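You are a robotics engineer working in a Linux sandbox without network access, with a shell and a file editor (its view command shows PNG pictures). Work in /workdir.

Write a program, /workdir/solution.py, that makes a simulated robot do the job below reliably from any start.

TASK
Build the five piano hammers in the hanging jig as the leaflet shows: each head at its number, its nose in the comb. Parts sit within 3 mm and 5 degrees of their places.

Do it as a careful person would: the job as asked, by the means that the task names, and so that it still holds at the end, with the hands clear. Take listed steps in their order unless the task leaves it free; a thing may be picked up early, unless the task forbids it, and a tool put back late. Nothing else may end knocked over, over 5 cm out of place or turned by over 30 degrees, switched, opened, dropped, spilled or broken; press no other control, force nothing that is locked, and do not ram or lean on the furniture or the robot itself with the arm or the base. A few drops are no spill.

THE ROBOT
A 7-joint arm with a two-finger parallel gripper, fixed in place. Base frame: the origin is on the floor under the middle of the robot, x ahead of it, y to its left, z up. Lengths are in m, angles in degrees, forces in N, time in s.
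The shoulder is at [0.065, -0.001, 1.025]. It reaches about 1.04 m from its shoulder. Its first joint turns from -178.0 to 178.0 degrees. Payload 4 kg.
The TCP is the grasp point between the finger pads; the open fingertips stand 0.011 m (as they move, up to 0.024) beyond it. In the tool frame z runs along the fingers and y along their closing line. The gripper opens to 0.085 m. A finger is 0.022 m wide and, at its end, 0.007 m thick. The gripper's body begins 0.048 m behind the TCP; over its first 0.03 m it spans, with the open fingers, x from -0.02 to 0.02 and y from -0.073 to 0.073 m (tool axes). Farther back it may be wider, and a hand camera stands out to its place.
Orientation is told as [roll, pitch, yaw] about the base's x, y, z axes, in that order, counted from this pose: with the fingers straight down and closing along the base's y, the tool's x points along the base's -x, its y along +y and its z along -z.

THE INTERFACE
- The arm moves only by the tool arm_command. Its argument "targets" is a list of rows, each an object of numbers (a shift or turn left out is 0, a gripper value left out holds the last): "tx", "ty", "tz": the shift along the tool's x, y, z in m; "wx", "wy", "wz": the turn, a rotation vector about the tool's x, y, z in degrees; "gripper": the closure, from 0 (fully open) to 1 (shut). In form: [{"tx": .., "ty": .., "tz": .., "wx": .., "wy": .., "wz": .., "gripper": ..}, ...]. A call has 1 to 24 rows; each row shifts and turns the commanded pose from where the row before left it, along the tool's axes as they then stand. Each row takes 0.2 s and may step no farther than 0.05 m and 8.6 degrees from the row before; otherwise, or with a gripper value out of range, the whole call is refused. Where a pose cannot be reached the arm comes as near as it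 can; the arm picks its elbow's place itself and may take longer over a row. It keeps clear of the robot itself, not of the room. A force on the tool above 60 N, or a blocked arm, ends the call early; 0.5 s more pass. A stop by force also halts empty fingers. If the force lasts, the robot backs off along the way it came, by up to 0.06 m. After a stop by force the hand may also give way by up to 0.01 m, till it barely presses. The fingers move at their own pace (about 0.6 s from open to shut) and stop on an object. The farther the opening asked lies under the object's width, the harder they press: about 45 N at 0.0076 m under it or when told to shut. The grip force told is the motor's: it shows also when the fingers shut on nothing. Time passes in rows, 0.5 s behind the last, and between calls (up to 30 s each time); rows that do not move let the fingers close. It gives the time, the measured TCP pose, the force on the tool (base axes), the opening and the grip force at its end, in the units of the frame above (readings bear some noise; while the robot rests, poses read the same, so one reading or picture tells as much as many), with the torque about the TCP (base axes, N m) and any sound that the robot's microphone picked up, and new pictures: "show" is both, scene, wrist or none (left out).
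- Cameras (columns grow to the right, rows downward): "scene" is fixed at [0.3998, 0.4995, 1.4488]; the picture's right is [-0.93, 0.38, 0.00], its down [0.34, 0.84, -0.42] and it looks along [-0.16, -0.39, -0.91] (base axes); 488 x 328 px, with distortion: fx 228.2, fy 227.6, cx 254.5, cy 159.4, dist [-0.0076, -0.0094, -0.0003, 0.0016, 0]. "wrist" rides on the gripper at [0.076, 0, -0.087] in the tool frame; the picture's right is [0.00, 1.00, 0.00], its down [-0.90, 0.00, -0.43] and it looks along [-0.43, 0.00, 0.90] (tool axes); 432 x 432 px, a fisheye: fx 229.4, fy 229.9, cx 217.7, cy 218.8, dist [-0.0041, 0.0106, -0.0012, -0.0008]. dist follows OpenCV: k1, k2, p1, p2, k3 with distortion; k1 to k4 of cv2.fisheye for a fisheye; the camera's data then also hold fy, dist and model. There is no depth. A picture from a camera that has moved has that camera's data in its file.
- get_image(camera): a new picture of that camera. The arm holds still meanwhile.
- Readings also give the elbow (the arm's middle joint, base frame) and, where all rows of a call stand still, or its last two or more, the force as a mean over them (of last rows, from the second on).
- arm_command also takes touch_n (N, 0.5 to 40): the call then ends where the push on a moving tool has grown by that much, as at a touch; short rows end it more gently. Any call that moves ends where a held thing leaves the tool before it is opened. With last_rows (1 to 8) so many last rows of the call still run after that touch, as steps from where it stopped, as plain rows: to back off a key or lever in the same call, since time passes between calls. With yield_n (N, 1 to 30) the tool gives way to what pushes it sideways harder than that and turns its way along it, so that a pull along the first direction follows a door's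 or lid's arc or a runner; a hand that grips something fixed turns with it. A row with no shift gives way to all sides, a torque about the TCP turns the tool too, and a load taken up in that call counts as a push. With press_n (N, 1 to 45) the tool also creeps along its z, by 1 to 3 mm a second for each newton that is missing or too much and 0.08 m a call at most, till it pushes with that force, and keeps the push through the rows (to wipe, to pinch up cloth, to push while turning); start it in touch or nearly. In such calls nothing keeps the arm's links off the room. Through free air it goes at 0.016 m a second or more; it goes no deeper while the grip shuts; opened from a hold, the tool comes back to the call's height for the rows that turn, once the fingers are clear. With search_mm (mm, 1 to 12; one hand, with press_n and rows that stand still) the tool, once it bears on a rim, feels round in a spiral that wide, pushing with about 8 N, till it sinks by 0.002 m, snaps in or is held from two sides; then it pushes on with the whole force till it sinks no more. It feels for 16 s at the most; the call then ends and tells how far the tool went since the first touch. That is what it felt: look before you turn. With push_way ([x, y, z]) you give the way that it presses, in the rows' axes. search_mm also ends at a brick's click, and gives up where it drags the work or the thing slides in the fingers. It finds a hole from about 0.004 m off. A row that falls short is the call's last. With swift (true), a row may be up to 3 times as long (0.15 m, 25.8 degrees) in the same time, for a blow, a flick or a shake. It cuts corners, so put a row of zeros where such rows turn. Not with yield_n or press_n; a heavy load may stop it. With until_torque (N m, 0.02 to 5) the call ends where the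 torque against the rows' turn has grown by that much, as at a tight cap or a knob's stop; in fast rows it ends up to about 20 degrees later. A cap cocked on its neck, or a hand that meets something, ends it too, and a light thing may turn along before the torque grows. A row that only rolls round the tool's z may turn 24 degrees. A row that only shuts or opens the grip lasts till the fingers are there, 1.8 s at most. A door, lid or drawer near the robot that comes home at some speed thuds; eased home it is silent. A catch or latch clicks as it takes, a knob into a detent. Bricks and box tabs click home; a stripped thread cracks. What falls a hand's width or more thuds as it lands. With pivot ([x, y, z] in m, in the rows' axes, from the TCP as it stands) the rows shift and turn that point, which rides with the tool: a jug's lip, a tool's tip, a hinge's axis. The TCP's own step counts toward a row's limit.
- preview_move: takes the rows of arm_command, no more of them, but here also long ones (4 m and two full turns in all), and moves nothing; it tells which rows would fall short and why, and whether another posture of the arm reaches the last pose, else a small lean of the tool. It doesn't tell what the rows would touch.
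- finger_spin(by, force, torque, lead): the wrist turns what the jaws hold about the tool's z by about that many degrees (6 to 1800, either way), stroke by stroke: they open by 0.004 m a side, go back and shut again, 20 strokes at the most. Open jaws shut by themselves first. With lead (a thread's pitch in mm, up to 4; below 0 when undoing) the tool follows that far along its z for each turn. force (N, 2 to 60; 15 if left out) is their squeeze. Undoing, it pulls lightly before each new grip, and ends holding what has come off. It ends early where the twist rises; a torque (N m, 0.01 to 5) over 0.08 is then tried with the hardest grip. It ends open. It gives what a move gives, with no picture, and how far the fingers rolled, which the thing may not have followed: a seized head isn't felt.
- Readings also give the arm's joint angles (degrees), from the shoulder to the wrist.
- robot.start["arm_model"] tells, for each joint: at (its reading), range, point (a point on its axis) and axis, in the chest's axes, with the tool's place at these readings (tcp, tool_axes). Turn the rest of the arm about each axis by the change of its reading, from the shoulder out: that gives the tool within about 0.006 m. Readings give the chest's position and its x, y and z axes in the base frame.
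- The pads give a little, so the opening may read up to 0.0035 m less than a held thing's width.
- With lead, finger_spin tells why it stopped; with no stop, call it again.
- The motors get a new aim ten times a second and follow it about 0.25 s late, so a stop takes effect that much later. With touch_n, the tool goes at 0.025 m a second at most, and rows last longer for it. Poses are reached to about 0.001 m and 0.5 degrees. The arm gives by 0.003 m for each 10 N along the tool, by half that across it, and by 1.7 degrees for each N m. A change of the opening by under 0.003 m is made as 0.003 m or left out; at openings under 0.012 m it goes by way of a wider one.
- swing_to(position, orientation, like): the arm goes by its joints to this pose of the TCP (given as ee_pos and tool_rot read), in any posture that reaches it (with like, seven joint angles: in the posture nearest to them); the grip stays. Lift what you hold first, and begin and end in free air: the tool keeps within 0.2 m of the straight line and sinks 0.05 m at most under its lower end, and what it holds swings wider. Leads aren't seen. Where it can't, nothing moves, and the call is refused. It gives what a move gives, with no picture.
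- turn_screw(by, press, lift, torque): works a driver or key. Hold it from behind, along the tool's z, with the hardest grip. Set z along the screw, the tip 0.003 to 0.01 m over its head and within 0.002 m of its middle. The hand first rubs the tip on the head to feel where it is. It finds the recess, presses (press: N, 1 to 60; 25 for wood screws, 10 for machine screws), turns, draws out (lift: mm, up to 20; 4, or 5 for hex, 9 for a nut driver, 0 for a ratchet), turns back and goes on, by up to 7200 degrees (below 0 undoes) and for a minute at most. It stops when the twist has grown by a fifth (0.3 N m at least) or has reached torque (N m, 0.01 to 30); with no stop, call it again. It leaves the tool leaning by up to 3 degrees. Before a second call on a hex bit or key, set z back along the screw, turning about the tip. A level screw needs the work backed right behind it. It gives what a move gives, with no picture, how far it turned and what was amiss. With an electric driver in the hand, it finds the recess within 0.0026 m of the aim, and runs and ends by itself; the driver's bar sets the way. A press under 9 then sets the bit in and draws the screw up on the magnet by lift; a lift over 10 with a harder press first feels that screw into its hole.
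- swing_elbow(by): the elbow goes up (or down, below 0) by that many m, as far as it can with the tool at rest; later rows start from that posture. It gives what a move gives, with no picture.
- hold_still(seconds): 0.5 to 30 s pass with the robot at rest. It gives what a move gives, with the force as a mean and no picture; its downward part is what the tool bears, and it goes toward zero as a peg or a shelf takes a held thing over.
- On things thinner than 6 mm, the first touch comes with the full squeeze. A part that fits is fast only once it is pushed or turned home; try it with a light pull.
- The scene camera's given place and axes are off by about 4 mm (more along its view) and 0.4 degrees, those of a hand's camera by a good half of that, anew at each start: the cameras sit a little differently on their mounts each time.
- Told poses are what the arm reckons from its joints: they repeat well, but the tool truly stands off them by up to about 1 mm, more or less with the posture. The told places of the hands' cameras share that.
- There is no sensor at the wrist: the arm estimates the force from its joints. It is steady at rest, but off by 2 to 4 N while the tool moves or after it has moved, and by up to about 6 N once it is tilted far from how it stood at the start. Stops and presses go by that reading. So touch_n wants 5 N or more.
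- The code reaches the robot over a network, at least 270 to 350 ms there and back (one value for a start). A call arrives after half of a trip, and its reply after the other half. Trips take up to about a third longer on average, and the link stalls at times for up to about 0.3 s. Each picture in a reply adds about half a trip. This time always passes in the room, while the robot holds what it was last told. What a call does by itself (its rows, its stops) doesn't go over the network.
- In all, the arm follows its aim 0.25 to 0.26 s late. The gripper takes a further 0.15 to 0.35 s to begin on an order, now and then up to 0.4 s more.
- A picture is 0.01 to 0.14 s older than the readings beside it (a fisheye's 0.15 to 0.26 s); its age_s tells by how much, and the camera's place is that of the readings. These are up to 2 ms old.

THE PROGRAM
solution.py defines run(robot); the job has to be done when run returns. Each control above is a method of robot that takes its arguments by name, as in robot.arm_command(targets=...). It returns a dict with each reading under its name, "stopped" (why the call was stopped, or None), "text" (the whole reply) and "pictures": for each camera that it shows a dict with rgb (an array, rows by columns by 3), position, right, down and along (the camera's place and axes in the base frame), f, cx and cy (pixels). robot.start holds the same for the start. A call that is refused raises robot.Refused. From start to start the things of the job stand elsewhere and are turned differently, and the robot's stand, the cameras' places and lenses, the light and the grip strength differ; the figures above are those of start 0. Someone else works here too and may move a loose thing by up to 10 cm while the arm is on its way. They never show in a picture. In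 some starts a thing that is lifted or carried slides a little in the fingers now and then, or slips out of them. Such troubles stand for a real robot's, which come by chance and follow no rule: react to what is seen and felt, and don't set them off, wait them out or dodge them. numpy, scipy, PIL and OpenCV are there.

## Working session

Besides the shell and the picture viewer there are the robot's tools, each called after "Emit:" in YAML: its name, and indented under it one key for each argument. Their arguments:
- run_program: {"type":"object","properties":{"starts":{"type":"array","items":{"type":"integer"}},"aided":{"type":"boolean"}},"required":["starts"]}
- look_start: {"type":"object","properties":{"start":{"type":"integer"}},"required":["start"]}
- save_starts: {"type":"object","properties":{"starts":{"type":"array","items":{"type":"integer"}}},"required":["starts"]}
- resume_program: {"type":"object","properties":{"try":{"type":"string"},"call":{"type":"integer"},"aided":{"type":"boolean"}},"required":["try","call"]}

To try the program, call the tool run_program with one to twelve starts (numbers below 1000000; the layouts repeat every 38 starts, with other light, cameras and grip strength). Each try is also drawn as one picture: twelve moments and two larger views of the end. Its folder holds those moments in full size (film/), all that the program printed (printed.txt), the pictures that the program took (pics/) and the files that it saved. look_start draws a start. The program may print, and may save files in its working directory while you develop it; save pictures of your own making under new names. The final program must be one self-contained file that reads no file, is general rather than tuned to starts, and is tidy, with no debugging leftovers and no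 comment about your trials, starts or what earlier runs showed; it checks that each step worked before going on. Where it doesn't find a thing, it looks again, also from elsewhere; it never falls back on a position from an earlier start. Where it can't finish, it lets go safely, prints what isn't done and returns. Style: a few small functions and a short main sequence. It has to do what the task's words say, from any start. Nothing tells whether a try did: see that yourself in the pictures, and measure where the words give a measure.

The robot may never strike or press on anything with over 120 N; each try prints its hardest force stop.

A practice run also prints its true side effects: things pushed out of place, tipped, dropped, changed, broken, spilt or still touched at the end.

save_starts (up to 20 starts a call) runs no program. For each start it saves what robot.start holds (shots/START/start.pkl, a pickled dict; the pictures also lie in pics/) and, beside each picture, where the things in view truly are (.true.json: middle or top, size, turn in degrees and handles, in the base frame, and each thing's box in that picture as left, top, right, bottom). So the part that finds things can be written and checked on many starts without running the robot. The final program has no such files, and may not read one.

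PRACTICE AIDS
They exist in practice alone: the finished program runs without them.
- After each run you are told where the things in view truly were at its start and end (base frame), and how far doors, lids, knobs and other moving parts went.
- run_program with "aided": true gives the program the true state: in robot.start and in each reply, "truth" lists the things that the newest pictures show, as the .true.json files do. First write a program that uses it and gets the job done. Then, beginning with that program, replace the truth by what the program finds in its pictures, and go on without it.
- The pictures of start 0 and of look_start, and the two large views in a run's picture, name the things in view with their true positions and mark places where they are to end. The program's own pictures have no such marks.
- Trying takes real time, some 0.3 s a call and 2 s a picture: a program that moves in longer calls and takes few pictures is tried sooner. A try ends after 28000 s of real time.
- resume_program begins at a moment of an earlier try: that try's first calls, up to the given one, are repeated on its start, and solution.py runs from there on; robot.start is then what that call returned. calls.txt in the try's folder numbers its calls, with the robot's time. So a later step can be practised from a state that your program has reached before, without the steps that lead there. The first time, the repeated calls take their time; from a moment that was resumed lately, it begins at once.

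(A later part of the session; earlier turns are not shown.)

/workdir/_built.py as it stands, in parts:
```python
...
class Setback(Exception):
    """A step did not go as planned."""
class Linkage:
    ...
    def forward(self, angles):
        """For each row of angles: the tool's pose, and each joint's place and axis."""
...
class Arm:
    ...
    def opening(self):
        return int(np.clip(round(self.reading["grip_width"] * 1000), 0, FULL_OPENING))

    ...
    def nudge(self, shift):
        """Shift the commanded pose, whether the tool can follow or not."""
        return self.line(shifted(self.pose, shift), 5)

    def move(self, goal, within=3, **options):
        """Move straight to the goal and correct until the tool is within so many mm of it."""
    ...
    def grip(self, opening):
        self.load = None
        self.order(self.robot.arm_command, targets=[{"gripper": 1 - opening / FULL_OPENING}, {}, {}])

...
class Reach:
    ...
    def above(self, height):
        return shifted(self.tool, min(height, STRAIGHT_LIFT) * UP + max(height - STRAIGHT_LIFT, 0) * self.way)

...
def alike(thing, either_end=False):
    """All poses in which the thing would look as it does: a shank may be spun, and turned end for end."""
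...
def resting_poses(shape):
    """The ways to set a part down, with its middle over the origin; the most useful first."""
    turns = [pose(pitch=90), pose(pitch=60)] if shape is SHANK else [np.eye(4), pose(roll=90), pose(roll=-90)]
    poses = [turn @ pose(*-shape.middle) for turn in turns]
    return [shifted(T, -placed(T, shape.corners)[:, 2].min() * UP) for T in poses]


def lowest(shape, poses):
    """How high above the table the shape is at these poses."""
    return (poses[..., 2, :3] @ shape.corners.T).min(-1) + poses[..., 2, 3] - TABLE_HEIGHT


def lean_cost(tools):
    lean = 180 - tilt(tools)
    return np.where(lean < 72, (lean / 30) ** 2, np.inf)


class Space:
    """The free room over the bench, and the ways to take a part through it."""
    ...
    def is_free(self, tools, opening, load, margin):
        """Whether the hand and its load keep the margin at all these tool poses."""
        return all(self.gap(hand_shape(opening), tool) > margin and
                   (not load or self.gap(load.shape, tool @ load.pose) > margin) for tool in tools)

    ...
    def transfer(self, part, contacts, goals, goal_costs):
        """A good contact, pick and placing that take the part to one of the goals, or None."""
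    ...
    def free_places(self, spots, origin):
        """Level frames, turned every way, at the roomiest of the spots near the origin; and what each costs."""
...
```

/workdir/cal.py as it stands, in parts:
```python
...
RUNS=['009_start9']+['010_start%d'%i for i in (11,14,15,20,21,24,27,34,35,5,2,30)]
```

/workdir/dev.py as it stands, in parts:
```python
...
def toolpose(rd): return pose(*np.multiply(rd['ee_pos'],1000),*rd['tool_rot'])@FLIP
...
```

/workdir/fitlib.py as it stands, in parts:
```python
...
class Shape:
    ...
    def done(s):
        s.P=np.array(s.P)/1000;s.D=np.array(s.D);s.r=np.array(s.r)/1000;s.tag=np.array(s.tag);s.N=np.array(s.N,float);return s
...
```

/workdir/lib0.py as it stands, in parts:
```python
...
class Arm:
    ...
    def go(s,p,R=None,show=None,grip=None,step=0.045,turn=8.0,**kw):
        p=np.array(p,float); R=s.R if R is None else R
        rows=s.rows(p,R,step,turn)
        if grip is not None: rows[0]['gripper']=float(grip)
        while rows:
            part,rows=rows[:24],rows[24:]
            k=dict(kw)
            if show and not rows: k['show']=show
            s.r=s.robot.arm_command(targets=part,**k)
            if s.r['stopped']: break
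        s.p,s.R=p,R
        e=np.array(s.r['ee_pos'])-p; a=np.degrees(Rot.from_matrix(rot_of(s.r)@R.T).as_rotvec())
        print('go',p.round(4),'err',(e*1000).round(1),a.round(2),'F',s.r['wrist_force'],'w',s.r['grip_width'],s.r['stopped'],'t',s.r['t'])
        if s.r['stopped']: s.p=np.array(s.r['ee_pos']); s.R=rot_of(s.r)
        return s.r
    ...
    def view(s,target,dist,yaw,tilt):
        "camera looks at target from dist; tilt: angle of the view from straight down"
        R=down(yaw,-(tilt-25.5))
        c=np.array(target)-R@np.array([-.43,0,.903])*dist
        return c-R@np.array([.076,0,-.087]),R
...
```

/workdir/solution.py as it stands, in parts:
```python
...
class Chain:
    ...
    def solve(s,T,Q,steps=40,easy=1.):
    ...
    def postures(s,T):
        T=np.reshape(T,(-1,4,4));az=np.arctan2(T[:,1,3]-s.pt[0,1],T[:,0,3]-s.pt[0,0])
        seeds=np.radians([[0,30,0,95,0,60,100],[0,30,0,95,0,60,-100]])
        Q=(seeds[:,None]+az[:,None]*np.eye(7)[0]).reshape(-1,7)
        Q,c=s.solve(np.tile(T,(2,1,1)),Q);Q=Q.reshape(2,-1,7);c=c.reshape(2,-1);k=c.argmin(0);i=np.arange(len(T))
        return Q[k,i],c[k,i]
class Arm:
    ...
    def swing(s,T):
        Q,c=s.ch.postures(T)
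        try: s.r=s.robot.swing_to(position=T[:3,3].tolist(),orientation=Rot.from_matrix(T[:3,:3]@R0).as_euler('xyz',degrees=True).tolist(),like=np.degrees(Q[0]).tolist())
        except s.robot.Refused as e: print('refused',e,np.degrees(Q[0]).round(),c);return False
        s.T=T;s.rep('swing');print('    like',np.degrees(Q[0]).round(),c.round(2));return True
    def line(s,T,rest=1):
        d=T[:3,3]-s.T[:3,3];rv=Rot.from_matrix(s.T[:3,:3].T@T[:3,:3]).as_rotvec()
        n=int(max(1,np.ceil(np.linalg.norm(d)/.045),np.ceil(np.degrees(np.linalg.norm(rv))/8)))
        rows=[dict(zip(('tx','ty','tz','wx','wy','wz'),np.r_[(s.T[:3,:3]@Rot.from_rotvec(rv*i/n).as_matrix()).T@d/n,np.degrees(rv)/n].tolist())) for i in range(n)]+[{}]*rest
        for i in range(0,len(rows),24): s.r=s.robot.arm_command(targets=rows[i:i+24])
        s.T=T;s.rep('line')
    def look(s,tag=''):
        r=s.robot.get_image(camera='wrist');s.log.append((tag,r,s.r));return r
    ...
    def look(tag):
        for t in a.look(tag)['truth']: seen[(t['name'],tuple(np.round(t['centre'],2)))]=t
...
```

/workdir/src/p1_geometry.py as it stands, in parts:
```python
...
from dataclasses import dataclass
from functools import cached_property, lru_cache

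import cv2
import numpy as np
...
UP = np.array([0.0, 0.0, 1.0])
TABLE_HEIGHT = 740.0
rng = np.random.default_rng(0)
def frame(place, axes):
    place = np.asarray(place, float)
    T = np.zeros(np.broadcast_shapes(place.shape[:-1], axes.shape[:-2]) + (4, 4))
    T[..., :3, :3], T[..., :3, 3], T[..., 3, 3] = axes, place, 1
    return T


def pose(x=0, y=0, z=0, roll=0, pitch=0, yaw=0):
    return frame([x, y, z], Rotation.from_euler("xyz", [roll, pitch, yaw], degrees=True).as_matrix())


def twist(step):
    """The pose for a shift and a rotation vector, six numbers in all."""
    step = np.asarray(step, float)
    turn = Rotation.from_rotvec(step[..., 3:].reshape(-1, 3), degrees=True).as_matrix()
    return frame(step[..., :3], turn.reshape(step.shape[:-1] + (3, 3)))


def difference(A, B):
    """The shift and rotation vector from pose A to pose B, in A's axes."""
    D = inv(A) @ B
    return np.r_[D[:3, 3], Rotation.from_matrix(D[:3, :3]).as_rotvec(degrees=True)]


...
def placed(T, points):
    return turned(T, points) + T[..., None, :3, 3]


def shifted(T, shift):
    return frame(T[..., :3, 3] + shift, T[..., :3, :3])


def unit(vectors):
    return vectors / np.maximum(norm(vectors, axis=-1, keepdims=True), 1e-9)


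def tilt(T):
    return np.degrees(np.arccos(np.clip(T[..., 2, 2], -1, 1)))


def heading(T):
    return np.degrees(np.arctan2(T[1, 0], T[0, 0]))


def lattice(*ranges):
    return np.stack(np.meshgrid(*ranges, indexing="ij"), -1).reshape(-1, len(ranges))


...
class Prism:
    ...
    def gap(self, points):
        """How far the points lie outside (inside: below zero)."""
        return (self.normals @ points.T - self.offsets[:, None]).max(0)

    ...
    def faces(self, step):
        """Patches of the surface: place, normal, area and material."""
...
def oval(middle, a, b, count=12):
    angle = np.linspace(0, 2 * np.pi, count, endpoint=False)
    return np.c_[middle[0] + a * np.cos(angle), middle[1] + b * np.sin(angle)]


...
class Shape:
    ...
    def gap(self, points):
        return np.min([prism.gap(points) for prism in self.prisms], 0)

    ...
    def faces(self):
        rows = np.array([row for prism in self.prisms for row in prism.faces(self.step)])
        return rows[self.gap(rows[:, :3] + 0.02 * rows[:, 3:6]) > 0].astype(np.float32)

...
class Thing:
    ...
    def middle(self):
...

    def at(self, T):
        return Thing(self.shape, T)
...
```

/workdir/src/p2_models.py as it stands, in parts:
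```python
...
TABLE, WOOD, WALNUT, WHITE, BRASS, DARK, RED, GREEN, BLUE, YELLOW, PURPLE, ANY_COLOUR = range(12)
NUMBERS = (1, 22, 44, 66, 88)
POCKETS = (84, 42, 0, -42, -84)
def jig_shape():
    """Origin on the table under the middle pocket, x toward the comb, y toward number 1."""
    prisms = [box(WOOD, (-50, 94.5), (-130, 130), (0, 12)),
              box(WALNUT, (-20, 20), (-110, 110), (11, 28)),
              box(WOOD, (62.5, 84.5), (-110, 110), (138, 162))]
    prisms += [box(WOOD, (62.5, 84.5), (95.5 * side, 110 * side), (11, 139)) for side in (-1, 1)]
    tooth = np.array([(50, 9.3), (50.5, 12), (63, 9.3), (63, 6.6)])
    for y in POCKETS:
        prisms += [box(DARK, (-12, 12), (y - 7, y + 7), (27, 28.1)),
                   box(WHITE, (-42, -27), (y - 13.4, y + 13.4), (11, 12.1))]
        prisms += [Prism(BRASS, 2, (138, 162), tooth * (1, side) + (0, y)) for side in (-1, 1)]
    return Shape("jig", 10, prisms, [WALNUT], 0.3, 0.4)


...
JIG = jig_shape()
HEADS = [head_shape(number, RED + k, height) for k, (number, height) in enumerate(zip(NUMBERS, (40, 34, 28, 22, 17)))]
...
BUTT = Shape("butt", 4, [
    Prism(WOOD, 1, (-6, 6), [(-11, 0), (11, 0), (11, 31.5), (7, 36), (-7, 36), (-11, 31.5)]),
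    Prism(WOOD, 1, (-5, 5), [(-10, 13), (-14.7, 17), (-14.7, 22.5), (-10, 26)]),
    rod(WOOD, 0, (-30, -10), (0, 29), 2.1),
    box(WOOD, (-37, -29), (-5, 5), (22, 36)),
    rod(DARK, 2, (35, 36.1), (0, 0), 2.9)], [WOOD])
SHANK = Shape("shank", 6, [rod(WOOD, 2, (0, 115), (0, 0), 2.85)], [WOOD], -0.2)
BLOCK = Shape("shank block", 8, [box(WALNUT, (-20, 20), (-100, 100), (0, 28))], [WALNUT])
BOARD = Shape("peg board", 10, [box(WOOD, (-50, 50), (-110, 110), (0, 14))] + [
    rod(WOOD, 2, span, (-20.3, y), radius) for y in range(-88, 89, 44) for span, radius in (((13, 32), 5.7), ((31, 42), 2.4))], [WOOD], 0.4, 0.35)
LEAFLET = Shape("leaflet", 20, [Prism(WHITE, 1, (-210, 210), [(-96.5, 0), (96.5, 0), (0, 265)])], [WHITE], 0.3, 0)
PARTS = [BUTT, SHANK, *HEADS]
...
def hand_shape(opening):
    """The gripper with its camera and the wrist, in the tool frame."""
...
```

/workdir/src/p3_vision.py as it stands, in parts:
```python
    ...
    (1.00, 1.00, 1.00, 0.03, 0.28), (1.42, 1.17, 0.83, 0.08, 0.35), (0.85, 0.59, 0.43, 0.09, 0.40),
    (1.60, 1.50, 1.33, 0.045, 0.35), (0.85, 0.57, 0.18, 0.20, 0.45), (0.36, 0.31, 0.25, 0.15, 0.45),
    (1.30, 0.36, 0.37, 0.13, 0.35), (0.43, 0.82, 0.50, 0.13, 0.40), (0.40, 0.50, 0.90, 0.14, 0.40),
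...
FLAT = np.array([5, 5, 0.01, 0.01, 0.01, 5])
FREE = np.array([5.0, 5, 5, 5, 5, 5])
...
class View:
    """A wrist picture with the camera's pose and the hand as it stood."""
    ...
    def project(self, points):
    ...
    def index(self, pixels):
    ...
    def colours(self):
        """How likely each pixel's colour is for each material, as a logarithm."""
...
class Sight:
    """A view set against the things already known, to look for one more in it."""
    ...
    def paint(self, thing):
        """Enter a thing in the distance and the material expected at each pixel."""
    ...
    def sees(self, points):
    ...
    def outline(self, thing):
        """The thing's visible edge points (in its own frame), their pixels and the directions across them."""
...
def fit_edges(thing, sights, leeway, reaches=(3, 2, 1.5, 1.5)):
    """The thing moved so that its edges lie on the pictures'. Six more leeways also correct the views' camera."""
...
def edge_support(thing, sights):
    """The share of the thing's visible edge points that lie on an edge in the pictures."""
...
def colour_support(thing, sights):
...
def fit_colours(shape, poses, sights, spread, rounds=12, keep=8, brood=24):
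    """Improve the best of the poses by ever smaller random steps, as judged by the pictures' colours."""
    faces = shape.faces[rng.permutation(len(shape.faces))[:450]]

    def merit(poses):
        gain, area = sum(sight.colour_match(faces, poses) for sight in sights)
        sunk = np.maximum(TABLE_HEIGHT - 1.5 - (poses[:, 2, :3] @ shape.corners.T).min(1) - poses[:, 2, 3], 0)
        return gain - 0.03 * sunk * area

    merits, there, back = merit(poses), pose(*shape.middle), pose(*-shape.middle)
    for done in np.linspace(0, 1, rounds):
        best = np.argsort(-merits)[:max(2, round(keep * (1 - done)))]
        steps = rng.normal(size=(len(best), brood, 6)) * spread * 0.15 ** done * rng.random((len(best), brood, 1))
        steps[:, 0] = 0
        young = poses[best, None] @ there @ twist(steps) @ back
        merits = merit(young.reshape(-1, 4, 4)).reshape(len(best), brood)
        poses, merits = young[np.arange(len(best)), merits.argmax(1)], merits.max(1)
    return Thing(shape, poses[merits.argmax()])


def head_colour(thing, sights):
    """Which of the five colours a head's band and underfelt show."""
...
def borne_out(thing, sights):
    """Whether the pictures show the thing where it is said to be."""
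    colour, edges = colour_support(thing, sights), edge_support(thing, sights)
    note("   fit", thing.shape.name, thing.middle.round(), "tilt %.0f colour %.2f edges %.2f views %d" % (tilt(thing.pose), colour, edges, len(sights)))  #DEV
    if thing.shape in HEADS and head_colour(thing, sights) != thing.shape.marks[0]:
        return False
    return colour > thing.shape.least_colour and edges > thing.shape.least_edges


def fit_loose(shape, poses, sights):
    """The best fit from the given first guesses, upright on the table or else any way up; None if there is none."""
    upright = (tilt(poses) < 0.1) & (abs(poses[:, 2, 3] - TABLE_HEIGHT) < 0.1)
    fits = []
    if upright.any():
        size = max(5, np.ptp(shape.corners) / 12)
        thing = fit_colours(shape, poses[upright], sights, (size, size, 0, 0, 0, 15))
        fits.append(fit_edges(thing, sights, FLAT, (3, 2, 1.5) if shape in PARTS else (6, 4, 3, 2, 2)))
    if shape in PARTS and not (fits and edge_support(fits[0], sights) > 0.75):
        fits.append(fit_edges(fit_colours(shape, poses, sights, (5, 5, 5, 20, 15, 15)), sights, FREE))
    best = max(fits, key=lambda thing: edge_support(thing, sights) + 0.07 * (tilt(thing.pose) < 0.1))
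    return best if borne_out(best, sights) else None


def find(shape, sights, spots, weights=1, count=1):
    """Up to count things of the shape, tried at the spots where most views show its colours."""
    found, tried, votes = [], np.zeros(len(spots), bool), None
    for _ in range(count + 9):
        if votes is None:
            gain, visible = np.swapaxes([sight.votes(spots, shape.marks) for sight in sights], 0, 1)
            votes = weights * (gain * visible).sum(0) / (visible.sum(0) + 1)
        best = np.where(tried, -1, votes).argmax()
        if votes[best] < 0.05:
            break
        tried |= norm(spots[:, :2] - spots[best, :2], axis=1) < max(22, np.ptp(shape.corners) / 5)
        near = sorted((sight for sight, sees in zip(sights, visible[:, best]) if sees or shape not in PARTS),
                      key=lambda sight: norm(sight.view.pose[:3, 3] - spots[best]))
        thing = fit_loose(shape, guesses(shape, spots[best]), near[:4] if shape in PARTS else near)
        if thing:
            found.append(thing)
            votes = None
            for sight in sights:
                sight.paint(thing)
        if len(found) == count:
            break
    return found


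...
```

```bash
cd /workdir && cat > src/p6_bench.py <<'E'
# ---------------------------------------------------------------- knowing the bench

WORK_AREA = np.array([(-240, -360), (310, 360)])
# Where the TCP goes to look the bench over, in the jig's frame: place, pitch and yaw.
SURVEY = [(0, 0, 380, 0, 0), (-80, -170, 260, -10, 20), (-90, -200, 240, 0, -90), (130, -150, 290, 0, -90),
          (0, 40, 215, 0, -90), (-130, 100, 220, 0, -90), (-80, 170, 260, -10, -20), (-90, 200, 240, 0, 90),
          (130, 150, 290, 0, 90), (0, -40, 215, 0, 90), (-130, -100, 220, 0, 90)]


def on_board(board, shape, sights):
    """The head, if it hangs on one of the board's pegs."""
    heads = [Thing(shape, board.pose @ pose(-20.3, y, 39.5, pitch=3)) for y in range(-88, 89, 44)]
    heads = [fit_edges(head, sights, (1, 1, 1, 2, 2, 4)) for head in heads if head_colour(head, sights) == shape.marks[0]]
    return [head for head in heads if borne_out(head, sights)][:1]


def in_block(block, sights):
    """The shanks that stand in the block."""
    shanks = [fit_edges(Thing(SHANK, block.pose @ pose(0, y, 6)), sights, (1, 1, 0.3, 1, 1, 0.01)) for y in range(-80, 81, 40)]
    return [shank for shank in shanks if borne_out(shank, sights)]


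class Bench:
    """What is known of the bench, and the moves that depend on it."""

    def __init__(self, arm):
        self.arm, self.jig = arm, None
        self.loose, self.seated = [], {}
        self.column = arm.linkage.base + [(*point, z) for point in oval((0, 0), 55, 55) for z in range(700, 1100, 20)]
        self.clutter = self.column

    def things(self, but=None):
        return [thing for thing in (self.jig, *self.seated.values(), *self.loose) if thing and thing is not but]

    def space(self, but=None):
        return Space(self.arm.linkage, self.things(but), self.clutter)

    def spots(self, heights, step=5, rim=0):
        """Points over the work area."""
        x, y = (np.arange(low - rim, high + rim, step) for low, high in WORK_AREA.T)
        return placed(self.jig.pose, lattice(x, y, heights))

    def sight(self, view, but=None):
        load = self.arm.load
        return Sight(view, self.things(but) + ([load.at(view.hand.pose @ load.pose)] if load and load is not but else []))

    def travel(self, goal):
        """Take the hand and its load up, across at the lowest safe height, and down to the goal."""
        arm, space = self.arm, self.space()
        for level in range(190, 520, 25):
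            ends = np.array([shifted(T, max(TABLE_HEIGHT + level - T[2, 3], 0) * UP) for T in (arm.pose, goal)])
            first, _ = arm.linkage.solve(ends[:1], arm.angles[None])
            last, strain = arm.linkage.postures(ends[1:], arm.angles)
            legs = int(abs(last - first).max()) + 1
            angles = np.linspace(first[0], last[0], 12 * legs + 1)
            tools = arm.linkage.forward(angles)[0]
            if strain < 20 and space.is_free(tools, arm.opening, arm.load, 18):
                break
        else:
            raise Setback("there is no free way for the arm")
        if ends[0, 2, 3] > arm.pose[2, 3] + 1:
            arm.move(ends[0])
        for k in range(12, len(tools), 12):
            arm.swing(tools[k], angles[k])
        arm.move(goal)

    def views_around(self, tool):
        """Pictures from both sides of the tool pose, where there is room, and then from the pose itself."""
        views, space = [], self.space()
        for side in (-1, 1, 0):
            way = shifted(tool, np.outer([10, 20, 30], side * unit(tool[:3, 1] * (1, 1, 0))))
            if side == 0 or space.is_free(way, self.arm.opening, self.arm.load, 6):
                self.arm.move(way[-1])
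                views.append(self.arm.look())
        return views

    def find_jig(self):
        """Look down from high up all round the front of the robot until the jig shows."""
        arm, sights = self.arm, []
        arm.move(shifted(arm.pose, max(TABLE_HEIGHT + 410 - arm.pose[2, 3], 0) * UP))
        spots = arm.linkage.base + lattice(*[np.arange(-800, 800, 8)] * 2, [TABLE_HEIGHT + 28])
        spots = spots[abs(norm(spots[:, :2] - arm.linkage.base[:2], axis=1) - 500) < 250]
        for bearing in sorted(range(-130, 71, 40), key=lambda bearing: abs(bearing - np.degrees(arm.angles[0]))):
            self.travel(pose(*arm.linkage.base, yaw=bearing) @ pose(400, 0, TABLE_HEIGHT + 410, yaw=-30) @ FINGERS_DOWN)
            sights.append(Sight(arm.look(), []))
            for self.jig in find(JIG, sights, spots):
                unknown = lattice(range(-300, 500, 20), range(-500, 500, 20), [165])
                unknown[unknown[:, 0] > 200, 2] = 265
                self.clutter = np.vstack([self.column, placed(self.jig.pose, unknown)])
                return
        raise Setback("the jig is not to be seen")

    def calibrate(self, views):
        """Fit the jig's place and the way the camera sits on the hand to all the views together."""
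        sights = [self.sight(view, self.jig) for view in views]
        self.jig = fit_edges(self.jig, sights, (10, 10, 0.01, 0.01, 0.01, 5, 2, 2, 4, 0.3, 0.3, 0.3), (8, 6, 5, 4, 3, 2, 1.5, 1.5))
        self.arm.mount = inv(views[0].told) @ views[0].pose
        note("jig", self.jig.pose[:3, 3].round(1), "%.1f" % heading(self.jig.pose), "mount", difference(np.eye(4), self.arm.mount).round(2), "support %.2f" % edge_support(self.jig, sights))  #DEV

    def survey(self):
        """Look the bench over, from further places if need be, until every part is accounted for."""
        views = []
        self.arm.grip(FULL_OPENING)
        for spread in (0, 50, 70):
            for x, y, z, pitch, yaw in SURVEY:
                x, y, turn = rng.uniform(-spread, spread, 3) + (x, y, yaw)
                goal = self.jig.pose @ pose(x, y, z, 0, pitch, turn) @ FINGERS_DOWN
                while not self.space().is_free([goal], FULL_OPENING, None, 18) or self.arm.linkage.postures(goal[None])[1] > 10 and goal[2, 3] < 1150:
                    goal = shifted(goal, 15 * UP)
                self.travel(goal)
                views.append(self.arm.look())
            if np.allclose(self.arm.mount, np.eye(4)):
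                self.calibrate(views)
            if self.recognise(views):
                return

    def recognise(self, views):
        """Find all loose things and the clutter anew; tells whether no part is missing."""
        self.loose = []
        sights = [self.sight(view) for view in views]

        def look_for(shape, spots, count=1, known=()):
            for sight, thing in product(sights, known):
                sight.paint(thing)
            found = [*known, *find(shape, sights, spots, count - len(known))]
            self.loose += found
            return found

        def wanted(shape):
            return (1 if shape in HEADS else 5) - sum(thing.shape is shape for thing in self.seated.values())

        look_for(LEAFLET, placed(self.jig.pose, lattice(range(180, 400, 10), range(-200, 200, 10), [60])))
        blocks, boards = look_for(BLOCK, self.spots([28])), look_for(BOARD, self.spots([14]))
        for board in boards:
            board.pose = max(board, board.at(board.pose @ pose(yaw=180)), key=lambda board: edge_support(board, sights)).pose
            note("  board %.2f flipped %.2f" % (edge_support(board, sights), edge_support(board.at(board.pose @ pose(yaw=180)), sights)))  #DEV
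        look_for(SHANK, self.spots([3, 15, 30]), wanted(SHANK), sum((in_block(block, sights) for block in blocks), []))
        for shape in filter(wanted, HEADS):
            look_for(shape, self.spots([8, 18, 28, 40]), 1, sum((on_board(board, shape, sights) for board in boards), []))
        look_for(BUTT, self.spots([10, 24]), wanted(BUTT))
        self.mark_clutter(sights)
        for thing in self.loose: note("  found", thing.shape.name, placed(inv(self.jig.pose), thing.middle[None])[0].round(), "tilt %.0f" % tilt(thing.pose))  #DEV
        return sum(thing.shape in PARTS for thing in self.things()) >= 15

    def mark_clutter(self, sights):
        """Keep off wherever no view shows the bare table; farther off outside the work area."""
        spots = self.spots([0], 8, 70)
        seen = np.array([sight.sees(spots) for sight in sights])
        bare = np.array([sight.view.colours[TABLE][sight.view.index(sight.view.project(spots))] > -2 for sight in sights])
        spots = spots[seen.any(0) & ~(seen & bare).any(0)]
        spots = spots[np.min([thing.gap(spots + 5 * UP) for thing in self.things()], 0) > 7]
        outside = spots[abs(placed(inv(self.jig.pose), spots)[:, 1]) > WORK_AREA[1, 1] + 40]
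        self.clutter = np.vstack([self.column, spots + 5 * UP, spots + 16 * UP, outside + 50 * UP, outside + 90 * UP])

    def check_unmoved(self, view):
        """Make sure that the loose things under the hand are where they were."""
        sight = self.sight(view)
        for thing in self.loose:
            if thing.shape is not LEAFLET and norm((thing.middle - view.hand.pose[:3, 3])[:2]) < 170:
                if len(sight.outline(thing)[0]) > 25: note("   unmoved?", thing.shape.name, len(sight.outline(thing)[0]), "%.2f %.2f" % (edge_support(fit_edges(thing, [sight], FLAT / 4, (2, 1.5)), [sight]), colour_support(thing, [self.sight(view, thing)])))  #DEV
                if len(sight.outline(thing)[0]) > 25 and edge_support(fit_edges(thing, [sight], FLAT / 4, (2, 1.5)), [sight]) < 0.2:
                    raise Setback(f"the {thing.shape.name} has moved")


E
cat > src/p7_job.py <<'E'
# ---------------------------------------------------------------- the job

@dataclass(eq=False)
class Seat:
    """A part's place in the jig's frame, how deep it goes in there, and the seat of the part that takes it."""
    name: str
    shape: Shape
    pose: np.ndarray
    depth: float
    under: "Seat" = None


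BUTT_SEATS = [Seat(f"butt {number}", BUTT, pose(0, y, 16), 12) for number, y in zip(NUMBERS, POCKETS)]
SHANK_SEATS = [Seat(f"shank {number}", SHANK, seat.pose @ pose(z=22), 14, seat) for number, seat in zip(NUMBERS, BUTT_SEATS)]
HEAD_SEATS = [Seat(head.name, head, seat.pose @ pose(z=112), 10, seat) for head, seat in zip(HEADS, SHANK_SEATS)]
SEATS = BUTT_SEATS + SHANK_SEATS + HEAD_SEATS
LOOKING_HEIGHT = 55


def follow(arm, reach, *heights):
    for height in heights:
        arm.move(reach.above(height))


def inspect(bench, part, reach):
    """Come down close over a part and measure it there."""
    bench.travel(reach.above(reach.hover))
    bench.arm.grip(reach.opening)
    first = bench.arm.look()
    bench.check_unmoved(first)
    follow(bench.arm, reach, LOOKING_HEIGHT)
    sights = [bench.sight(view, part) for view in [first, *bench.views_around(reach.above(LOOKING_HEIGHT))]]
    upright = tilt(reach.part.pose) < 0.1 and abs(lowest(part.shape, part.pose)) < 0.1
    fit = fit_edges(reach.part, sights, FLAT if upright else FREE / 2, (5, 3, 2, 1.5, 1.5))
    note("  inspect", difference(reach.part.pose, fit.pose).round(1), "low %.1f" % lowest(part.shape, fit.pose))  #DEV
    if not borne_out(fit, sights):
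        raise Setback(f"the {part.shape.name} is not where it was")
    height = lowest(part.shape, fit.pose)
    part.pose = shifted(fit.pose, -height * UP) if height < 1.5 else fit.pose


def pick(bench, part, contact, planned):
    """Take a part as planned and lift it clear."""
    arm, grasp = bench.arm, inv(planned.part.pose) @ planned.tool
    inspect(bench, part, planned)
    rise = max(0, 1 - lowest(hand_shape(round(contact.width)), part.pose @ grasp))
    reach = bench.space(part).reach(part, inv(part.pose) @ shifted(part.pose @ grasp, rise * UP), contact.width)
    if not reach:
        raise Setback(f"there is no room to take the {part.shape.name}")
    if reach.opening != planned.opening:
        arm.grip(reach.opening)
    follow(arm, reach, STRAIGHT_LIFT)
    arm.move(reach.tool, 0.4, step=10, touch_n=10)
    held = inv(arm.pose) @ part.pose
    arm.grip(0)
    note("  gripped", arm.reading["grip_width"], "force", arm.reading["wrist_force"])  #DEV
    if not -3.5 < arm.opening - contact.width < 2.5:
        arm.grip(reach.opening)
        raise Setback(f"the fingers missed the {part.shape.name}")
    bench.loose.remove(part)
    arm.load = part.at(centred(held, contact))
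    arm.move(reach.above(STRAIGHT_LIFT), step=8)
    follow(arm, reach, reach.hover)


def centred(held, contact):
    """A part's pose in the tool frame once the pads have squared it up."""
    T = held @ contact.pose
    square = Rotation.align_vectors([(0, np.sign(T[1, 1]), 0)], [T[:3, 1]])[0].as_matrix()
    return frame(T[:3, 3] * (1, 0, 1), square @ T[:3, :3]) @ inv(contact.pose)


def measure_load(bench, view):
    """Find how the part sits in the fingers now."""
    arm = bench.arm
    sights = [bench.sight(view, arm.load)]
    guess = arm.load.at(view.hand.pose @ arm.load.pose)
    fit = fit_edges(guess, sights, (0.7, 0.5, 0.7, 0.3, 1, 0.3))
    note("  load", difference(guess.pose, fit.pose).round(2), "%.2f" % edge_support(fit, sights))  #DEV
    arm.load.pose = inv(view.hand.pose) @ fit.pose


def take_aim(bench, seat, views):
    """The pose at which the held part would be home, by what the views show of the thing that takes it."""
    sights = [bench.sight(view) for view in views]
    jig = fit_edges(bench.jig, sights, (1, 1, 0.3, 0.01, 0.01, 0.3), (2, 1.5, 1.5))
    home = jig.pose @ seat.pose
    note("  jig", difference(bench.jig.pose, jig.pose).round(2), "%.2f" % edge_support(jig, sights))  #DEV
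    if not seat.under:
        return home
    under = bench.seated[seat.under]
    leeway = (0.7, 0.7, 0.2, 0.5, 0.5, 2) if under.shape is BUTT else (0.5, 0.5, 0.2, 1.5, 1.5, 0.01)
    under.pose = fit_edges(under, sights, leeway, (4, 3, 2, 1.5, 1.5)).pose
    mouth = under.pose @ inv(seat.under.pose) @ seat.pose
    off = difference(home, mouth)
    note("  under", difference(jig.pose @ seat.under.pose, under.pose).round(2), "mouth", off[:3].round(2), "%.2f" % edge_support(under, sights))  #DEV
    return home @ pose(*off[:2], yaw=-off[1] if seat.shape in HEADS else 0)


def press(arm, travel):
    """Push down in short steps until the tool stays behind, then take the load off; tells how far it went."""
    top, pushed, behind = arm.pose[2, 3], 0, 0
    while behind < 4 and pushed < travel + 8:
        arm.nudge(-3 * UP)
        pushed += 3
        behind = pushed - (top - arm.pose[2, 3])
        note("   press", pushed, "behind %.1f" % behind, arm.pose[:2, 3].round(1), arm.reading["wrist_force"])  #DEV
    sunk = top - arm.pose[2, 3]
    arm.nudge(max(behind - 0.5, 0) * UP)
    return sunk


def insert(bench, seat, reach):
    """Put the held part into its seat, aiming anew after each miss."""
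    arm, spin = bench.arm, inv(bench.jig.pose @ seat.pose) @ reach.part.pose
    bench.travel(reach.above(LOOKING_HEIGHT))
    for attempt in range(6):
        views = bench.views_around(reach.above(LOOKING_HEIGHT))
        measure_load(bench, views[-1])
        entry = shifted(take_aim(bench, seat, views), (seat.depth + 4) * UP) @ spin
        arm.move(entry @ inv(arm.load.pose), 0.5, step=15, touch_n=10)
        views.append(arm.look())
        measure_load(bench, views[-1])
        home = take_aim(bench, seat, views) @ spin
        entry = shifted(home, (seat.depth + 4) * UP + rng.normal(size=3) * (0.25 * attempt, 0.25 * attempt, 0))
        arm.move(entry @ inv(arm.load.pose), 0.3)
        short = seat.depth + 4 - press(arm, seat.depth + 4)
        note("  short %.1f" % short)  #DEV
        if short < 3:
            return
        arm.move(shifted(arm.pose, (LOOKING_HEIGHT - short) * UP), step=15)
    raise Setback(f"the {seat.name} would not go in")


def release(bench, reach):
    """Let go and back off; gives the part as it should stand now."""
    arm = bench.arm
    part = arm.load.at(arm.pose @ arm.load.pose)
    arm.grip(reach.opening)
    reach.tool = arm.pose
    arm.move(reach.above(STRAIGHT_LIFT), step=15)
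    follow(arm, reach, LOOKING_HEIGHT)
    return part


def confirm(bench, seat):
    """See that the part stayed in its seat."""
    sights = [bench.sight(view) for view in bench.views_around(bench.arm.pose)]
    home = bench.jig.pose @ seat.pose
    part = fit_edges(Thing(seat.shape, home), sights, (1.5, 1.5, 1, 1.5, 2, 0.01 if seat.shape is SHANK else 2), (5, 3, 2, 1.5, 1.5))
    note("  seated", difference(home, part.pose).round(2), "%.2f" % edge_support(part, sights))  #DEV
    if edge_support(part, sights) < 0.45:
        raise Setback(f"the {seat.name} did not stay in its place")
    bench.seated[seat] = part


def set_aside(bench, part):
    """Move a part to a free spot, upright if that can be done."""
    space = bench.space(part)
    places, costs = space.free_places(bench.spots([0], 15, -70), part.middle)
    plans = (space.transfer(part, CONTACTS[part.shape], places @ rest, costs) for rest in resting_poses(part.shape))
    plan = next(filter(None, plans), None)
    if not plan:
        return False
    contact, taking, placing = plan
    note("set aside", part.shape.name, "w", contact.width, "cost %.1f %.1f" % (taking.cost, placing.cost), "lean %.0f %.0f" % (180 - tilt(taking.tool), 180 - tilt(placing.tool)))  #DEV
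    pick(bench, part, contact, taking)
    set_down(bench, placing)
    return True


def set_down(bench, reach):
    """Lower the held part onto the table, let go and see how it came to rest."""
    arm = bench.arm
    bench.travel(reach.above(reach.hover))
    bench.check_unmoved(arm.look())
    follow(arm, reach, STRAIGHT_LIFT, 8)
    arm.line(shifted(reach.part.pose @ inv(arm.load.pose), 0.3 * UP), step=4, touch_n=6)
    part = release(bench, reach)
    sights = [bench.sight(view) for view in bench.views_around(arm.pose)]
    guesses = part.pose @ twist(rng.normal(size=(300, 6)) * (2, 2, 2, 3, 8, 3))
    level = pose(*part.pose[:2, 3], TABLE_HEIGHT, yaw=heading(part.pose))
    found = fit_loose(part.shape, np.vstack([guesses, level[None]]) if part.shape is BUTT else guesses, sights)
    if not found:
        raise Setback(f"the {part.shape.name} did not stay as it was put")
    bench.loose.append(found)


def in_the_way(bench, seats):
    """The loose parts that lie on or against the jig near these seats."""
    columns = np.array([(bench.jig.pose @ seat.pose)[:2, 3] for seat in seats])
    return [part for part in bench.loose if part.shape in PARTS and
            KDTree(columns).query(placed(part.pose, part.shape.cloud)[:, :2])[0].min() < 55]


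def advance(bench, seat):
    """One step toward filling a seat: clear the way, or fit the part, or lay it out so that it can be fitted."""
    parts = sorted((part for part in bench.loose if part.shape is seat.shape), key=lambda part: norm(part.middle - bench.jig.middle))
    if not parts:
        raise Setback(f"no part for {seat.name} is to be seen")
    if any(set_aside(bench, part) for part in in_the_way(bench, SEATS) if part.shape is not seat.shape and part.middle[2] < TABLE_HEIGHT + 55):
        return
    goals = alike(Thing(seat.shape, bench.jig.pose @ seat.pose))
    for part in parts:
        plan = bench.space(part).transfer(part, CONTACTS[part.shape][:1], goals, np.zeros(len(goals)))
        if plan:
            contact, taking, placing = plan
            note("fit", seat.name, "t", bench.arm.reading["t"], "cost %.1f %.1f" % (taking.cost, placing.cost), "lean %.0f %.0f" % (180 - tilt(taking.tool), 180 - tilt(placing.tool)))  #DEV
            pick(bench, part, contact, taking)
            insert(bench, seat, placing)
            release(bench, placing)
            return confirm(bench, seat)
    neighbours = sorted((part for part in bench.loose if part.shape in PARTS), key=lambda part: norm(part.middle - parts[0].middle))
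    if not any(set_aside(bench, part) for part in neighbours[:3]):
        raise Setback(f"the part for {seat.name} cannot be reached")


def hands_clear(bench):
    """Put down what is in the fingers and go up."""
    arm = bench.arm
    arm.line(shifted(arm.pose, max(TABLE_HEIGHT + 260 - arm.pose[2, 3], 0) * UP), step=20)
    if arm.load:
        space, load = bench.space(), arm.load
        places, costs = space.free_places(bench.spots([0], 15, -70), arm.pose[:3, 3])
        reaches = (space.placing(load.shape, places @ rest, costs, inv(load.pose), arm.opening)
                   for rest in resting_poses(load.shape) if lean_cost(rest @ inv(load.pose)) < np.inf)
        set_down(bench, next(filter(None, reaches)))


def fill(bench, seat):
    """Work at a seat until it is filled, looking the bench over again after each setback."""
    for _ in range(8):
        try:
            advance(bench, seat)
        except Setback as setback:
            print(f"{seat.name}: {setback}; looking again")
            note("SETBACK", setback)  #DEV
            hands_clear(bench)
            bench.survey()
        if seat in bench.seated:
            return
    raise Setback(f"gave up on {seat.name}")


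def run(robot):
    bench = Bench(Arm(robot))
    try:
        bench.find_jig()
        bench.survey()
        for seat in SEATS:
            fill(bench, seat)
    except Setback as setback:
        print(f"Stopped: {setback}. Not done: {', '.join(seat.name for seat in SEATS if seat not in bench.seated)}.")
    hands_clear(bench)
E
python - <<'E'
s=open('/workdir/src/p1_geometry.py').read()
s=s.replace('from functools import cached_property, lru_cache\n','from functools import cached_property, lru_cache\nfrom itertools import product\n')
open('/workdir/src/p1_geometry.py','w').write(s)
s=open('/workdir/src/p3_vision.py').read()
s=s.replace('def find(shape, sights, spots, weights=1, count=1):','def find(shape, sights, spots, count=1):').replace('votes = weights * (gain','votes = (gain')
s=s.replace('''    for _ in range(count + 9):
        if votes is None:''','''    for _ in range(count + 11):
        if len(found) >= count:
            break
        if votes is None:''').replace('''        if len(found) == count:
            break
    return found''','    return found')
s=s.replace('(1.60, 1.50, 1.33, 0.045, 0.35)','(1.57, 1.49, 1.35, 0.05, 0.35)')
open('/workdir/src/p3_vision.py','w').write(s)
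s=open('/workdir/src/p2_models.py').read()
s=s.replace('[WHITE], 0.3, 0)','[WHITE], 0.15, 0)')
open('/workdir/src/p2_models.py','w').write(s)
E
cat > build.py <<'E'
"""build.py [final | extra.py]: concatenates src into solution.py"""
import glob,sys
src=''.join(open(f).read() for f in sorted(glob.glob('/workdir/src/p*.py')))
if sys.argv[1:]==['final']:
    src=''.join(l for l in src.splitlines(True) if not l.rstrip().endswith('#DEV'))
else:
    src+='''

import pickle,time,traceback
_log=open("out.txt","w")
np.set_printoptions(precision=2,suppress=True,linewidth=170)
_calls=[]
def note(*a): _log.write("[%d] "%len(_calls)+" ".join(map(str,a))+"\\n");_log.flush()
def print(*a): note("PRINT",*a)
class Recorder:
    def __init__(s,robot): s.robot=robot;s.start=robot.start;s.Refused=robot.Refused;s.f=open("calls.pkl","wb");pickle.dump(("start",{},robot.start),s.f)
    def __getattr__(s,name):
        def call(**k):
            _calls.append(name)
            try: r=getattr(s.robot,name)(**k)
            except s.Refused as e: pickle.dump((name,k,str(e)),s.f);s.f.flush();raise
            pickle.dump((name,k,r),s.f);s.f.flush();return r
        return call
'''+''.join(open(f).read() for f in sys.argv[1:])+'''
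_run=run
def run(robot):
    try: _run(Recorder(robot))
    except Exception: note(traceback.format_exc())
    note("END cpu %.0f"%time.process_time())
'''
open('/workdir/solution.py','w').write(src)
E
cat > t_jig.py <<'E'
from cal import *
from multiprocessing import Pool
J=pickle.load(open('jigs.pkl','rb'))
def one(i):
    LOG.clear();t0=time.time()
    if isinstance(i,str): v=load(i)[0];n=int(i.split('start')[1])
    else: st=pickle.load(open('shots/%d/start.pkl'%i,'rb'));v=View(st['pictures']['wrist'],np.eye(4),Thing(hand_shape(85),toolpose(st)));n=i
    base=np.array([60,0,0]);spots=base+lattice(*[np.arange(-800,800,8)]*2,[768]);spots=spots[abs(norm(spots[:,:2]-base[:2],axis=1)-500)<250]
    S=[Sight(v,[])];F=find(JIG,S,spots);p=np.array(J[n][1:3])*1000
    print(i,'sees',S[0].sees(np.array([[*p,768]])),'dist %.0f'%norm(v.pose[:2,3]-p),[(round(norm(f.pose[:2,3]-p)),round((heading(f.pose)-J[n][3]+180)%360-180)) for f in F],[' '.join(l.split()[-5:-2:2]) for l in LOG][-4:],len(LOG),'%.0fs'%(time.time()-t0),flush=True)
Pool(2).map(one,list(range(38))+RUNS[:6],1)
E
export OMP_NUM_THREADS=1 OPENBLAS_NUM_THREADS=1; timeout 550 python t_jig.py
```

```text
1 sees [ True] dist 220 [(5, 0)] ['0.13 0.19', '-0.04 0.15', '0.52 0.28', '0.76 0.72'] 5 2s
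0 sees [False] dist 477 [(7, 0)] ['0.30 0.36', '0.21 0.33', '0.32 0.38', '0.66 0.73'] 11 4s
2 sees [ True] dist 95 [(40, 0)] ['-0.09 0.18', '0.24 0.28', '0.31 0.21', '0.52 0.59'] 5 2s
4 sees [False] dist 429 [(23, 0)] ['0.02 0.06', '0.06 0.06', '0.21 0.31', '0.54 0.74'] 4 2s
3 sees [ True] dist 91 [(2, 0)] ['0.14 0.12', '0.42 0.12', '0.58 0.28', '0.87 0.70'] 6 3s
6 sees [ True] dist 245 [(2, 0)] ['0.83 0.76'] 1 1s
5 sees [ True] dist 198 [(4, 0)] ['0.07 0.18', '0.08 0.23', '0.26 0.29', '0.76 0.73'] 6 2s
7 sees [ True] dist 175 [(4, 0)] ['0.40 0.25', '0.38 0.18', '0.50 0.23', '0.83 0.81'] 5 2s
9 sees [ True] dist 273 [(7, -1)] ['-0.04 0.09', '-0.08 0.15', '0.04 0.20', '0.80 0.78'] 4 1s
8 sees [ True] dist 130 [(2, 0)] ['-0.03 0.24', '0.01 0.32', '0.62 0.25', '0.76 0.84'] 6 2s
11 sees [ True] dist 191 [(2, 0)] ['0.18 0.25', '0.81 0.55'] 2 1s
12 sees [ True] dist 157 [(4, 0)] ['0.25 0.24', '0.83 0.80'] 2 1s
10 sees [ True] dist 208 [(3, 1)] ['0.16 0.07', '0.09 0.19', '0.27 0.16', '0.84 0.79'] 5 2s
13 sees [ True] dist 182 [(1, 0)] ['0.08 0.21', '0.02 0.13', '0.83 0.73'] 3 1s
15 sees [ True] dist 378 [(89, 0)] ['0.44 0.47'] 1 0s
14 sees [ True] dist 289 [(2, 0)] ['0.20 0.15', '0.21 0.33', '0.23 0.30', '0.79 0.84'] 6 2s
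16 sees [ True] dist 314 [(66, 0)] ['0.46 0.32', '0.61 0.34', '0.31 0.28', '0.92 0.84'] 4 1s
18 sees [ True] dist 483 [(3, 0)] ['0.14 0.09', '0.19 0.08', '0.30 0.41', '0.65 0.69'] 7 2s
17 sees [ True] dist 314 [] ['0.24 0.25', '0.09 0.10', '0.19 0.08', '0.30 0.09'] 12 4s
20 sees [ True] dist 317 [(13, 0)] ['0.87 0.82'] 1 0s
19 sees [ True] dist 211 [(4, 0)] ['0.25 0.28', '0.28 0.29', '0.55 0.22', '0.78 0.82'] 7 3s
22 sees [ True] dist 343 [(9, 0)] ['0.07 0.05', '0.82 0.77'] 2 1s
23 sees [ True] dist 246 [(5, 0)] ['0.05 0.19', '0.82 0.80'] 2 1s
21 sees [False] dist 420 [(13, 0)] ['0.18 0.08', '0.17 0.08', '0.14 0.44', '0.60 0.74'] 6 2s
24 sees [ True] dist 31 [(2, 0)] ['0.61 0.17', '0.81 0.62'] 2 1s
25 sees [ True] dist 497 [(4, 0)] ['0.33 0.29', '0.45 0.24', '0.46 0.29', '0.75 0.65'] 6 2s
26 sees [ True] dist 97 [(407, 173)] ['0.36 0.28', '0.36 0.34', '0.42 0.25', '0.41 0.41'] 4 2s
28 sees [ True] dist 301 [(9, 0)] ['0.08 0.04', '0.24 0.41', '0.79 0.76'] 3 1s
29 sees [ True] dist 301 [(48, -180)] ['0.16 0.06', '0.14 0.12', '0.11 0.13', '0.57 0.40'] 4 2s
27 sees [False] dist 270 [] ['0.63 0.39', '0.54 0.31', '0.61 0.30', '0.20 0.20'] 12 4s
30 sees [ True] dist 161 [(2, 0)] ['0.37 0.17', '0.51 0.16', '0.38 0.14', '0.87 0.67'] 10 4s
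31 sees [False] dist 510 [] ['0.13 0.27', '0.09 0.29', '0.12 0.33', '0.09 0.34'] 12 4s
32 sees [ True] dist 172 [(3, 0)] ['0.12 0.18', '0.57 0.21', '0.58 0.18', '0.83 0.78'] 7 2s
34 sees [ True] dist 334 [(3, 0)] ['0.92 0.82'] 1 1s
33 sees [ True] dist 403 [(17, 1)] ['0.20 0.12', '0.01 0.36', '0.02 0.35', '0.37 0.66'] 8 3s
35 sees [ True] dist 206 [(3, 0)] ['0.63 0.35', '0.57 0.20', '0.29 0.18', '0.86 0.76'] 8 3s
36 sees [ True] dist 178 [(40, 0)] ['0.04 0.09', '0.06 0.06', '0.38 0.20', '0.51 0.40'] 4 1s
009_start9 sees [ True] dist 75 [(8, 0)] ['0.04 0.19', '0.66 0.22', '0.70 0.27', '0.86 0.81'] 6 2s
37 sees [ True] dist 89 [] ['0.12 0.26', '-0.06 0.17', '0.21 0.19', '0.19 0.27'] 12 4s
010_start11 sees [ True] dist 77 [(2, 0)] ['0.22 0.20', '0.15 0.07', '0.51 0.22', '0.82 0.58'] 5 2s
010_start14 sees [ True] dist 76 [(1, 0)] ['0.13 0.46', '0.08 0.30', '0.06 0.30', '0.87 0.76'] 4 1s
010_start15 sees [ True] dist 76 [(88, -1)] ['0.12 0.09', '0.18 0.19', '-0.11 0.08', '0.46 0.51'] 4 2s
010_start20 sees [ True] dist 76 [(95, 0)] ['0.46 0.19', '0.63 0.18', '0.52 0.45'] 3 1s
010_start21 sees [ True] dist 75 [(14, 0)] ['0.18 0.17', '0.10 0.16', '0.66 0.31', '0.75 0.77'] 4 1s
```

```bash
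cd /workdir && python - <<'E'
s=open('/workdir/src/p3_vision.py').read()
a=s.index('def fit_loose(')
s=s[:a]+'''def fit_part(shape, poses, sights):
    """The best fit from the given first guesses, upright on the table or else any way up; None if there is none."""
    upright = (tilt(poses) < 0.1) & (abs(poses[:, 2, 3] - TABLE_HEIGHT) < 0.1)
    fits = []
    if upright.any():
        fits.append(fit_edges(fit_colours(shape, poses[upright], sights, (5, 5, 0, 0, 0, 15)), sights, FLAT))
    if not (fits and edge_support(fits[0], sights) > 0.75):
        fits.append(fit_edges(fit_colours(shape, poses, sights, (5, 5, 5, 20, 15, 15)), sights, FREE))
    best = max(fits, key=lambda thing: edge_support(thing, sights) + 0.07 * (tilt(thing.pose) < 0.1))
    return best if borne_out(best, sights) else None


def guesses(shape, spots):
    """Poses that put some of the shape's first colour at the spots: upright on the table, and for a part any way up."""
    count = len(spots)
    turns = rng.normal(size=(count, 3)) * 10
    turns[:, 0] += rng.choice([90, -90] if shape is SHANK else [0, 0, 0, 90, -90, 180], count)
    turns[:, 2] = rng.uniform(-180, 180, count)
    upright = np.arange(count) < (count / 3 if shape is BUTT else 0 if shape in PARTS else count)
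    turns[upright, :2] = 0
    axes = Rotation.from_euler("xyz", turns, degrees=True).as_matrix()
    own = rng.choice(shape.faces[shape.faces[:, 7] == shape.marks[0], :3], count)
    places = spots + rng.normal(size=(count, 3)) * 3 - (axes @ own[..., None])[..., 0]
    places[upright, 2] = TABLE_HEIGHT
    return frame(places, axes)


def poll(shape, sights, spots):
    """How well the views agree that the shape's colours are at each spot, and which views see which spot."""
    gain, visible = np.swapaxes([sight.votes(spots, shape.marks) for sight in sights], 0, 1)
    return (gain * visible).sum(0) / (visible.sum(0) + 1), visible


def find_fixture(shape, sights, spots):
    """A large thing that stands on the table, or None."""
    chances = np.maximum(poll(shape, sights, spots)[0], 0.001) ** 2
    spread, fits = np.array([np.ptp(shape.corners) / 12] * 2 + [0, 0, 0, 12]), []
    while len(fits) < 4 and not any(edge_support(fit, sights) > 0.7 for fit in fits):
        poses = guesses(shape, rng.choice(spots, 3000, p=chances / chances.sum()))
        fits.append(fit_edges(fit_colours(shape, poses, sights, spread), sights, FLAT, (6, 4, 3, 2, 2)))
    best = max(fits, key=lambda fit: colour_support(fit, sights) + edge_support(fit, sights))
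    return best if borne_out(best, sights) else None


def find_parts(shape, sights, spots, count):
    """Up to count parts of the shape, tried at the spots where most views show its colours."""
    found, tried, votes = [], np.zeros(len(spots), bool), None
    for _ in range(count + 11):
        if len(found) >= count:
            break
        if votes is None:
            votes, visible = poll(shape, sights, spots)
        best = np.where(tried, -1, votes).argmax()
        if votes[best] < 0.04:
            break
        tried |= norm(spots[:, :2] - spots[best, :2], axis=1) < 20
        near = sorted(compress(sights, visible[:, best]), key=lambda sight: norm(sight.view.pose[:3, 3] - spots[best]))
        part = fit_part(shape, guesses(shape, spots[[best] * 1200]), near[:4])
        if part:
            found.append(part)
            votes = None
            for sight in sights:
                sight.paint(part)
    return found


'''
s=s.replace('''    faces = shape.faces[rng.permutation(len(shape.faces))[:450]]
''','''    faces = shape.faces[rng.permutation(len(shape.faces))[:450 if shape in PARTS else 250]]
''')
open('/workdir/src/p3_vision.py','w').write(s)
s=open('/workdir/src/p1_geometry.py').read()
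s=s.replace('import product','import compress, product')
open('/workdir/src/p1_geometry.py','w').write(s)
s=open('/workdir/src/p2_models.py').read()
s=s.replace('[WALNUT], 0.3, 0.4)','[WALNUT, WOOD], 0.55, 0.5)')
open('/workdir/src/p2_models.py','w').write(s)
s=open('/workdir/t_jig.py').read()
s=s.replace('F=find(JIG,S,spots)','F=[f for f in [find_fixture(JIG,S,spots)] if f]')
open('/workdir/t_jig.py','w').write(s)
E
export OMP_NUM_THREADS=1 OPENBLAS_NUM_THREADS=1; timeout 550 python t_jig.py | awk '{$2="";$4=$4;print}' | tr -d "'" | paste - - 
```

```text
1  [ True] dist 220 [(5, 0)] [0.76 0.72] 1 1s	2  [ True] dist 95 [(2, 0)] [0.79 0.82] 1 1s
0  [False] dist 477 [] [0.09 0.14] 1 2s	4  [False] dist 429 [] [0.54 0.74] 1 1s
3  [ True] dist 91 [(2, 0)] [0.87 0.69] 1 1s	5  [ True] dist 198 [(4, 0)] [0.76 0.74] 1 1s
6  [ True] dist 245 [(2, 0)] [0.83 0.76] 1 0s	7  [ True] dist 175 [(4, 0)] [0.83 0.81] 1 1s
8  [ True] dist 130 [(2, 0)] [0.76 0.84] 1 1s	9  [ True] dist 273 [(7, -1)] [0.81 0.78] 1 1s
10  [ True] dist 208 [(3, 0)] [0.84 0.79] 1 1s	12  [ True] dist 157 [(4, 0)] [0.83 0.80] 1 1s
13  [ True] dist 182 [(1, 0)] [0.83 0.73] 1 1s	11  [ True] dist 191 [(2, 0)] [0.81 0.56] 1 2s
14  [ True] dist 289 [(2, 0)] [0.79 0.84] 1 1s	15  [ True] dist 378 [(6, 0)] [0.76 0.78] 1 1s
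17  [ True] dist 314 [(7, 0)] [0.95 0.73] 1 1s	16  [ True] dist 314 [] [0.44 0.21] 1 2s
19  [ True] dist 211 [(4, 0)] [0.78 0.81] 1 1s	18  [ True] dist 483 [] [0.22 0.09] 1 2s
20  [ True] dist 317 [(13, 0)] [0.87 0.83] 1 1s	21  [False] dist 420 [] [0.19 0.06] 1 2s
22  [ True] dist 343 [] [0.63 0.33] 1 2s	23  [ True] dist 246 [(5, 0)] [0.82 0.81] 1 1s
24  [ True] dist 31 [(2, 0)] [0.81 0.65] 1 2s	25  [ True] dist 497 [(4, 0)] [0.75 0.66] 1 2s
26  [ True] dist 97 [(1, 0)] [0.88 0.80] 1 1s	27  [False] dist 270 [] [0.55 0.26] 1 2s
28  [ True] dist 301 [] [0.47 0.21] 1 2s	29  [ True] dist 301 [(4, 0)] [0.83 0.85] 1 1s
30  [ True] dist 161 [(2, 0)] [0.87 0.69] 1 2s	31  [False] dist 510 [] [0.19 0.11] 1 2s
32  [ True] dist 172 [(3, 0)] [0.83 0.77] 1 1s	33  [ True] dist 403 [] [0.20 0.15] 1 2s
34  [ True] dist 334 [(3, 0)] [0.92 0.82] 1 1s	35  [ True] dist 206 [(3, 0)] [0.86 0.76] 1 1s
36  [ True] dist 178 [(2, 0)] [0.85 0.79] 1 1s	009_start9  [ True] dist 75 [(8, 0)] [0.86 0.81] 1 1s
37  [ True] dist 89 [] [0.27 0.29] 1 2s	010_start14  [ True] dist 76 [(1, 0)] [0.87 0.76] 1 1s
010_start11  [ True] dist 77 [(2, 0)] [0.82 0.59] 1 2s	010_start15  [ True] dist 76 [(4, 0)] [0.75 0.80] 1 1s
010_start20  [ True] dist 76 [(15, 0)] [0.83 0.71] 1 1s	010_start21  [ True] dist 75 [(14, 0)] [0.75 0.76] 1 2s
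```

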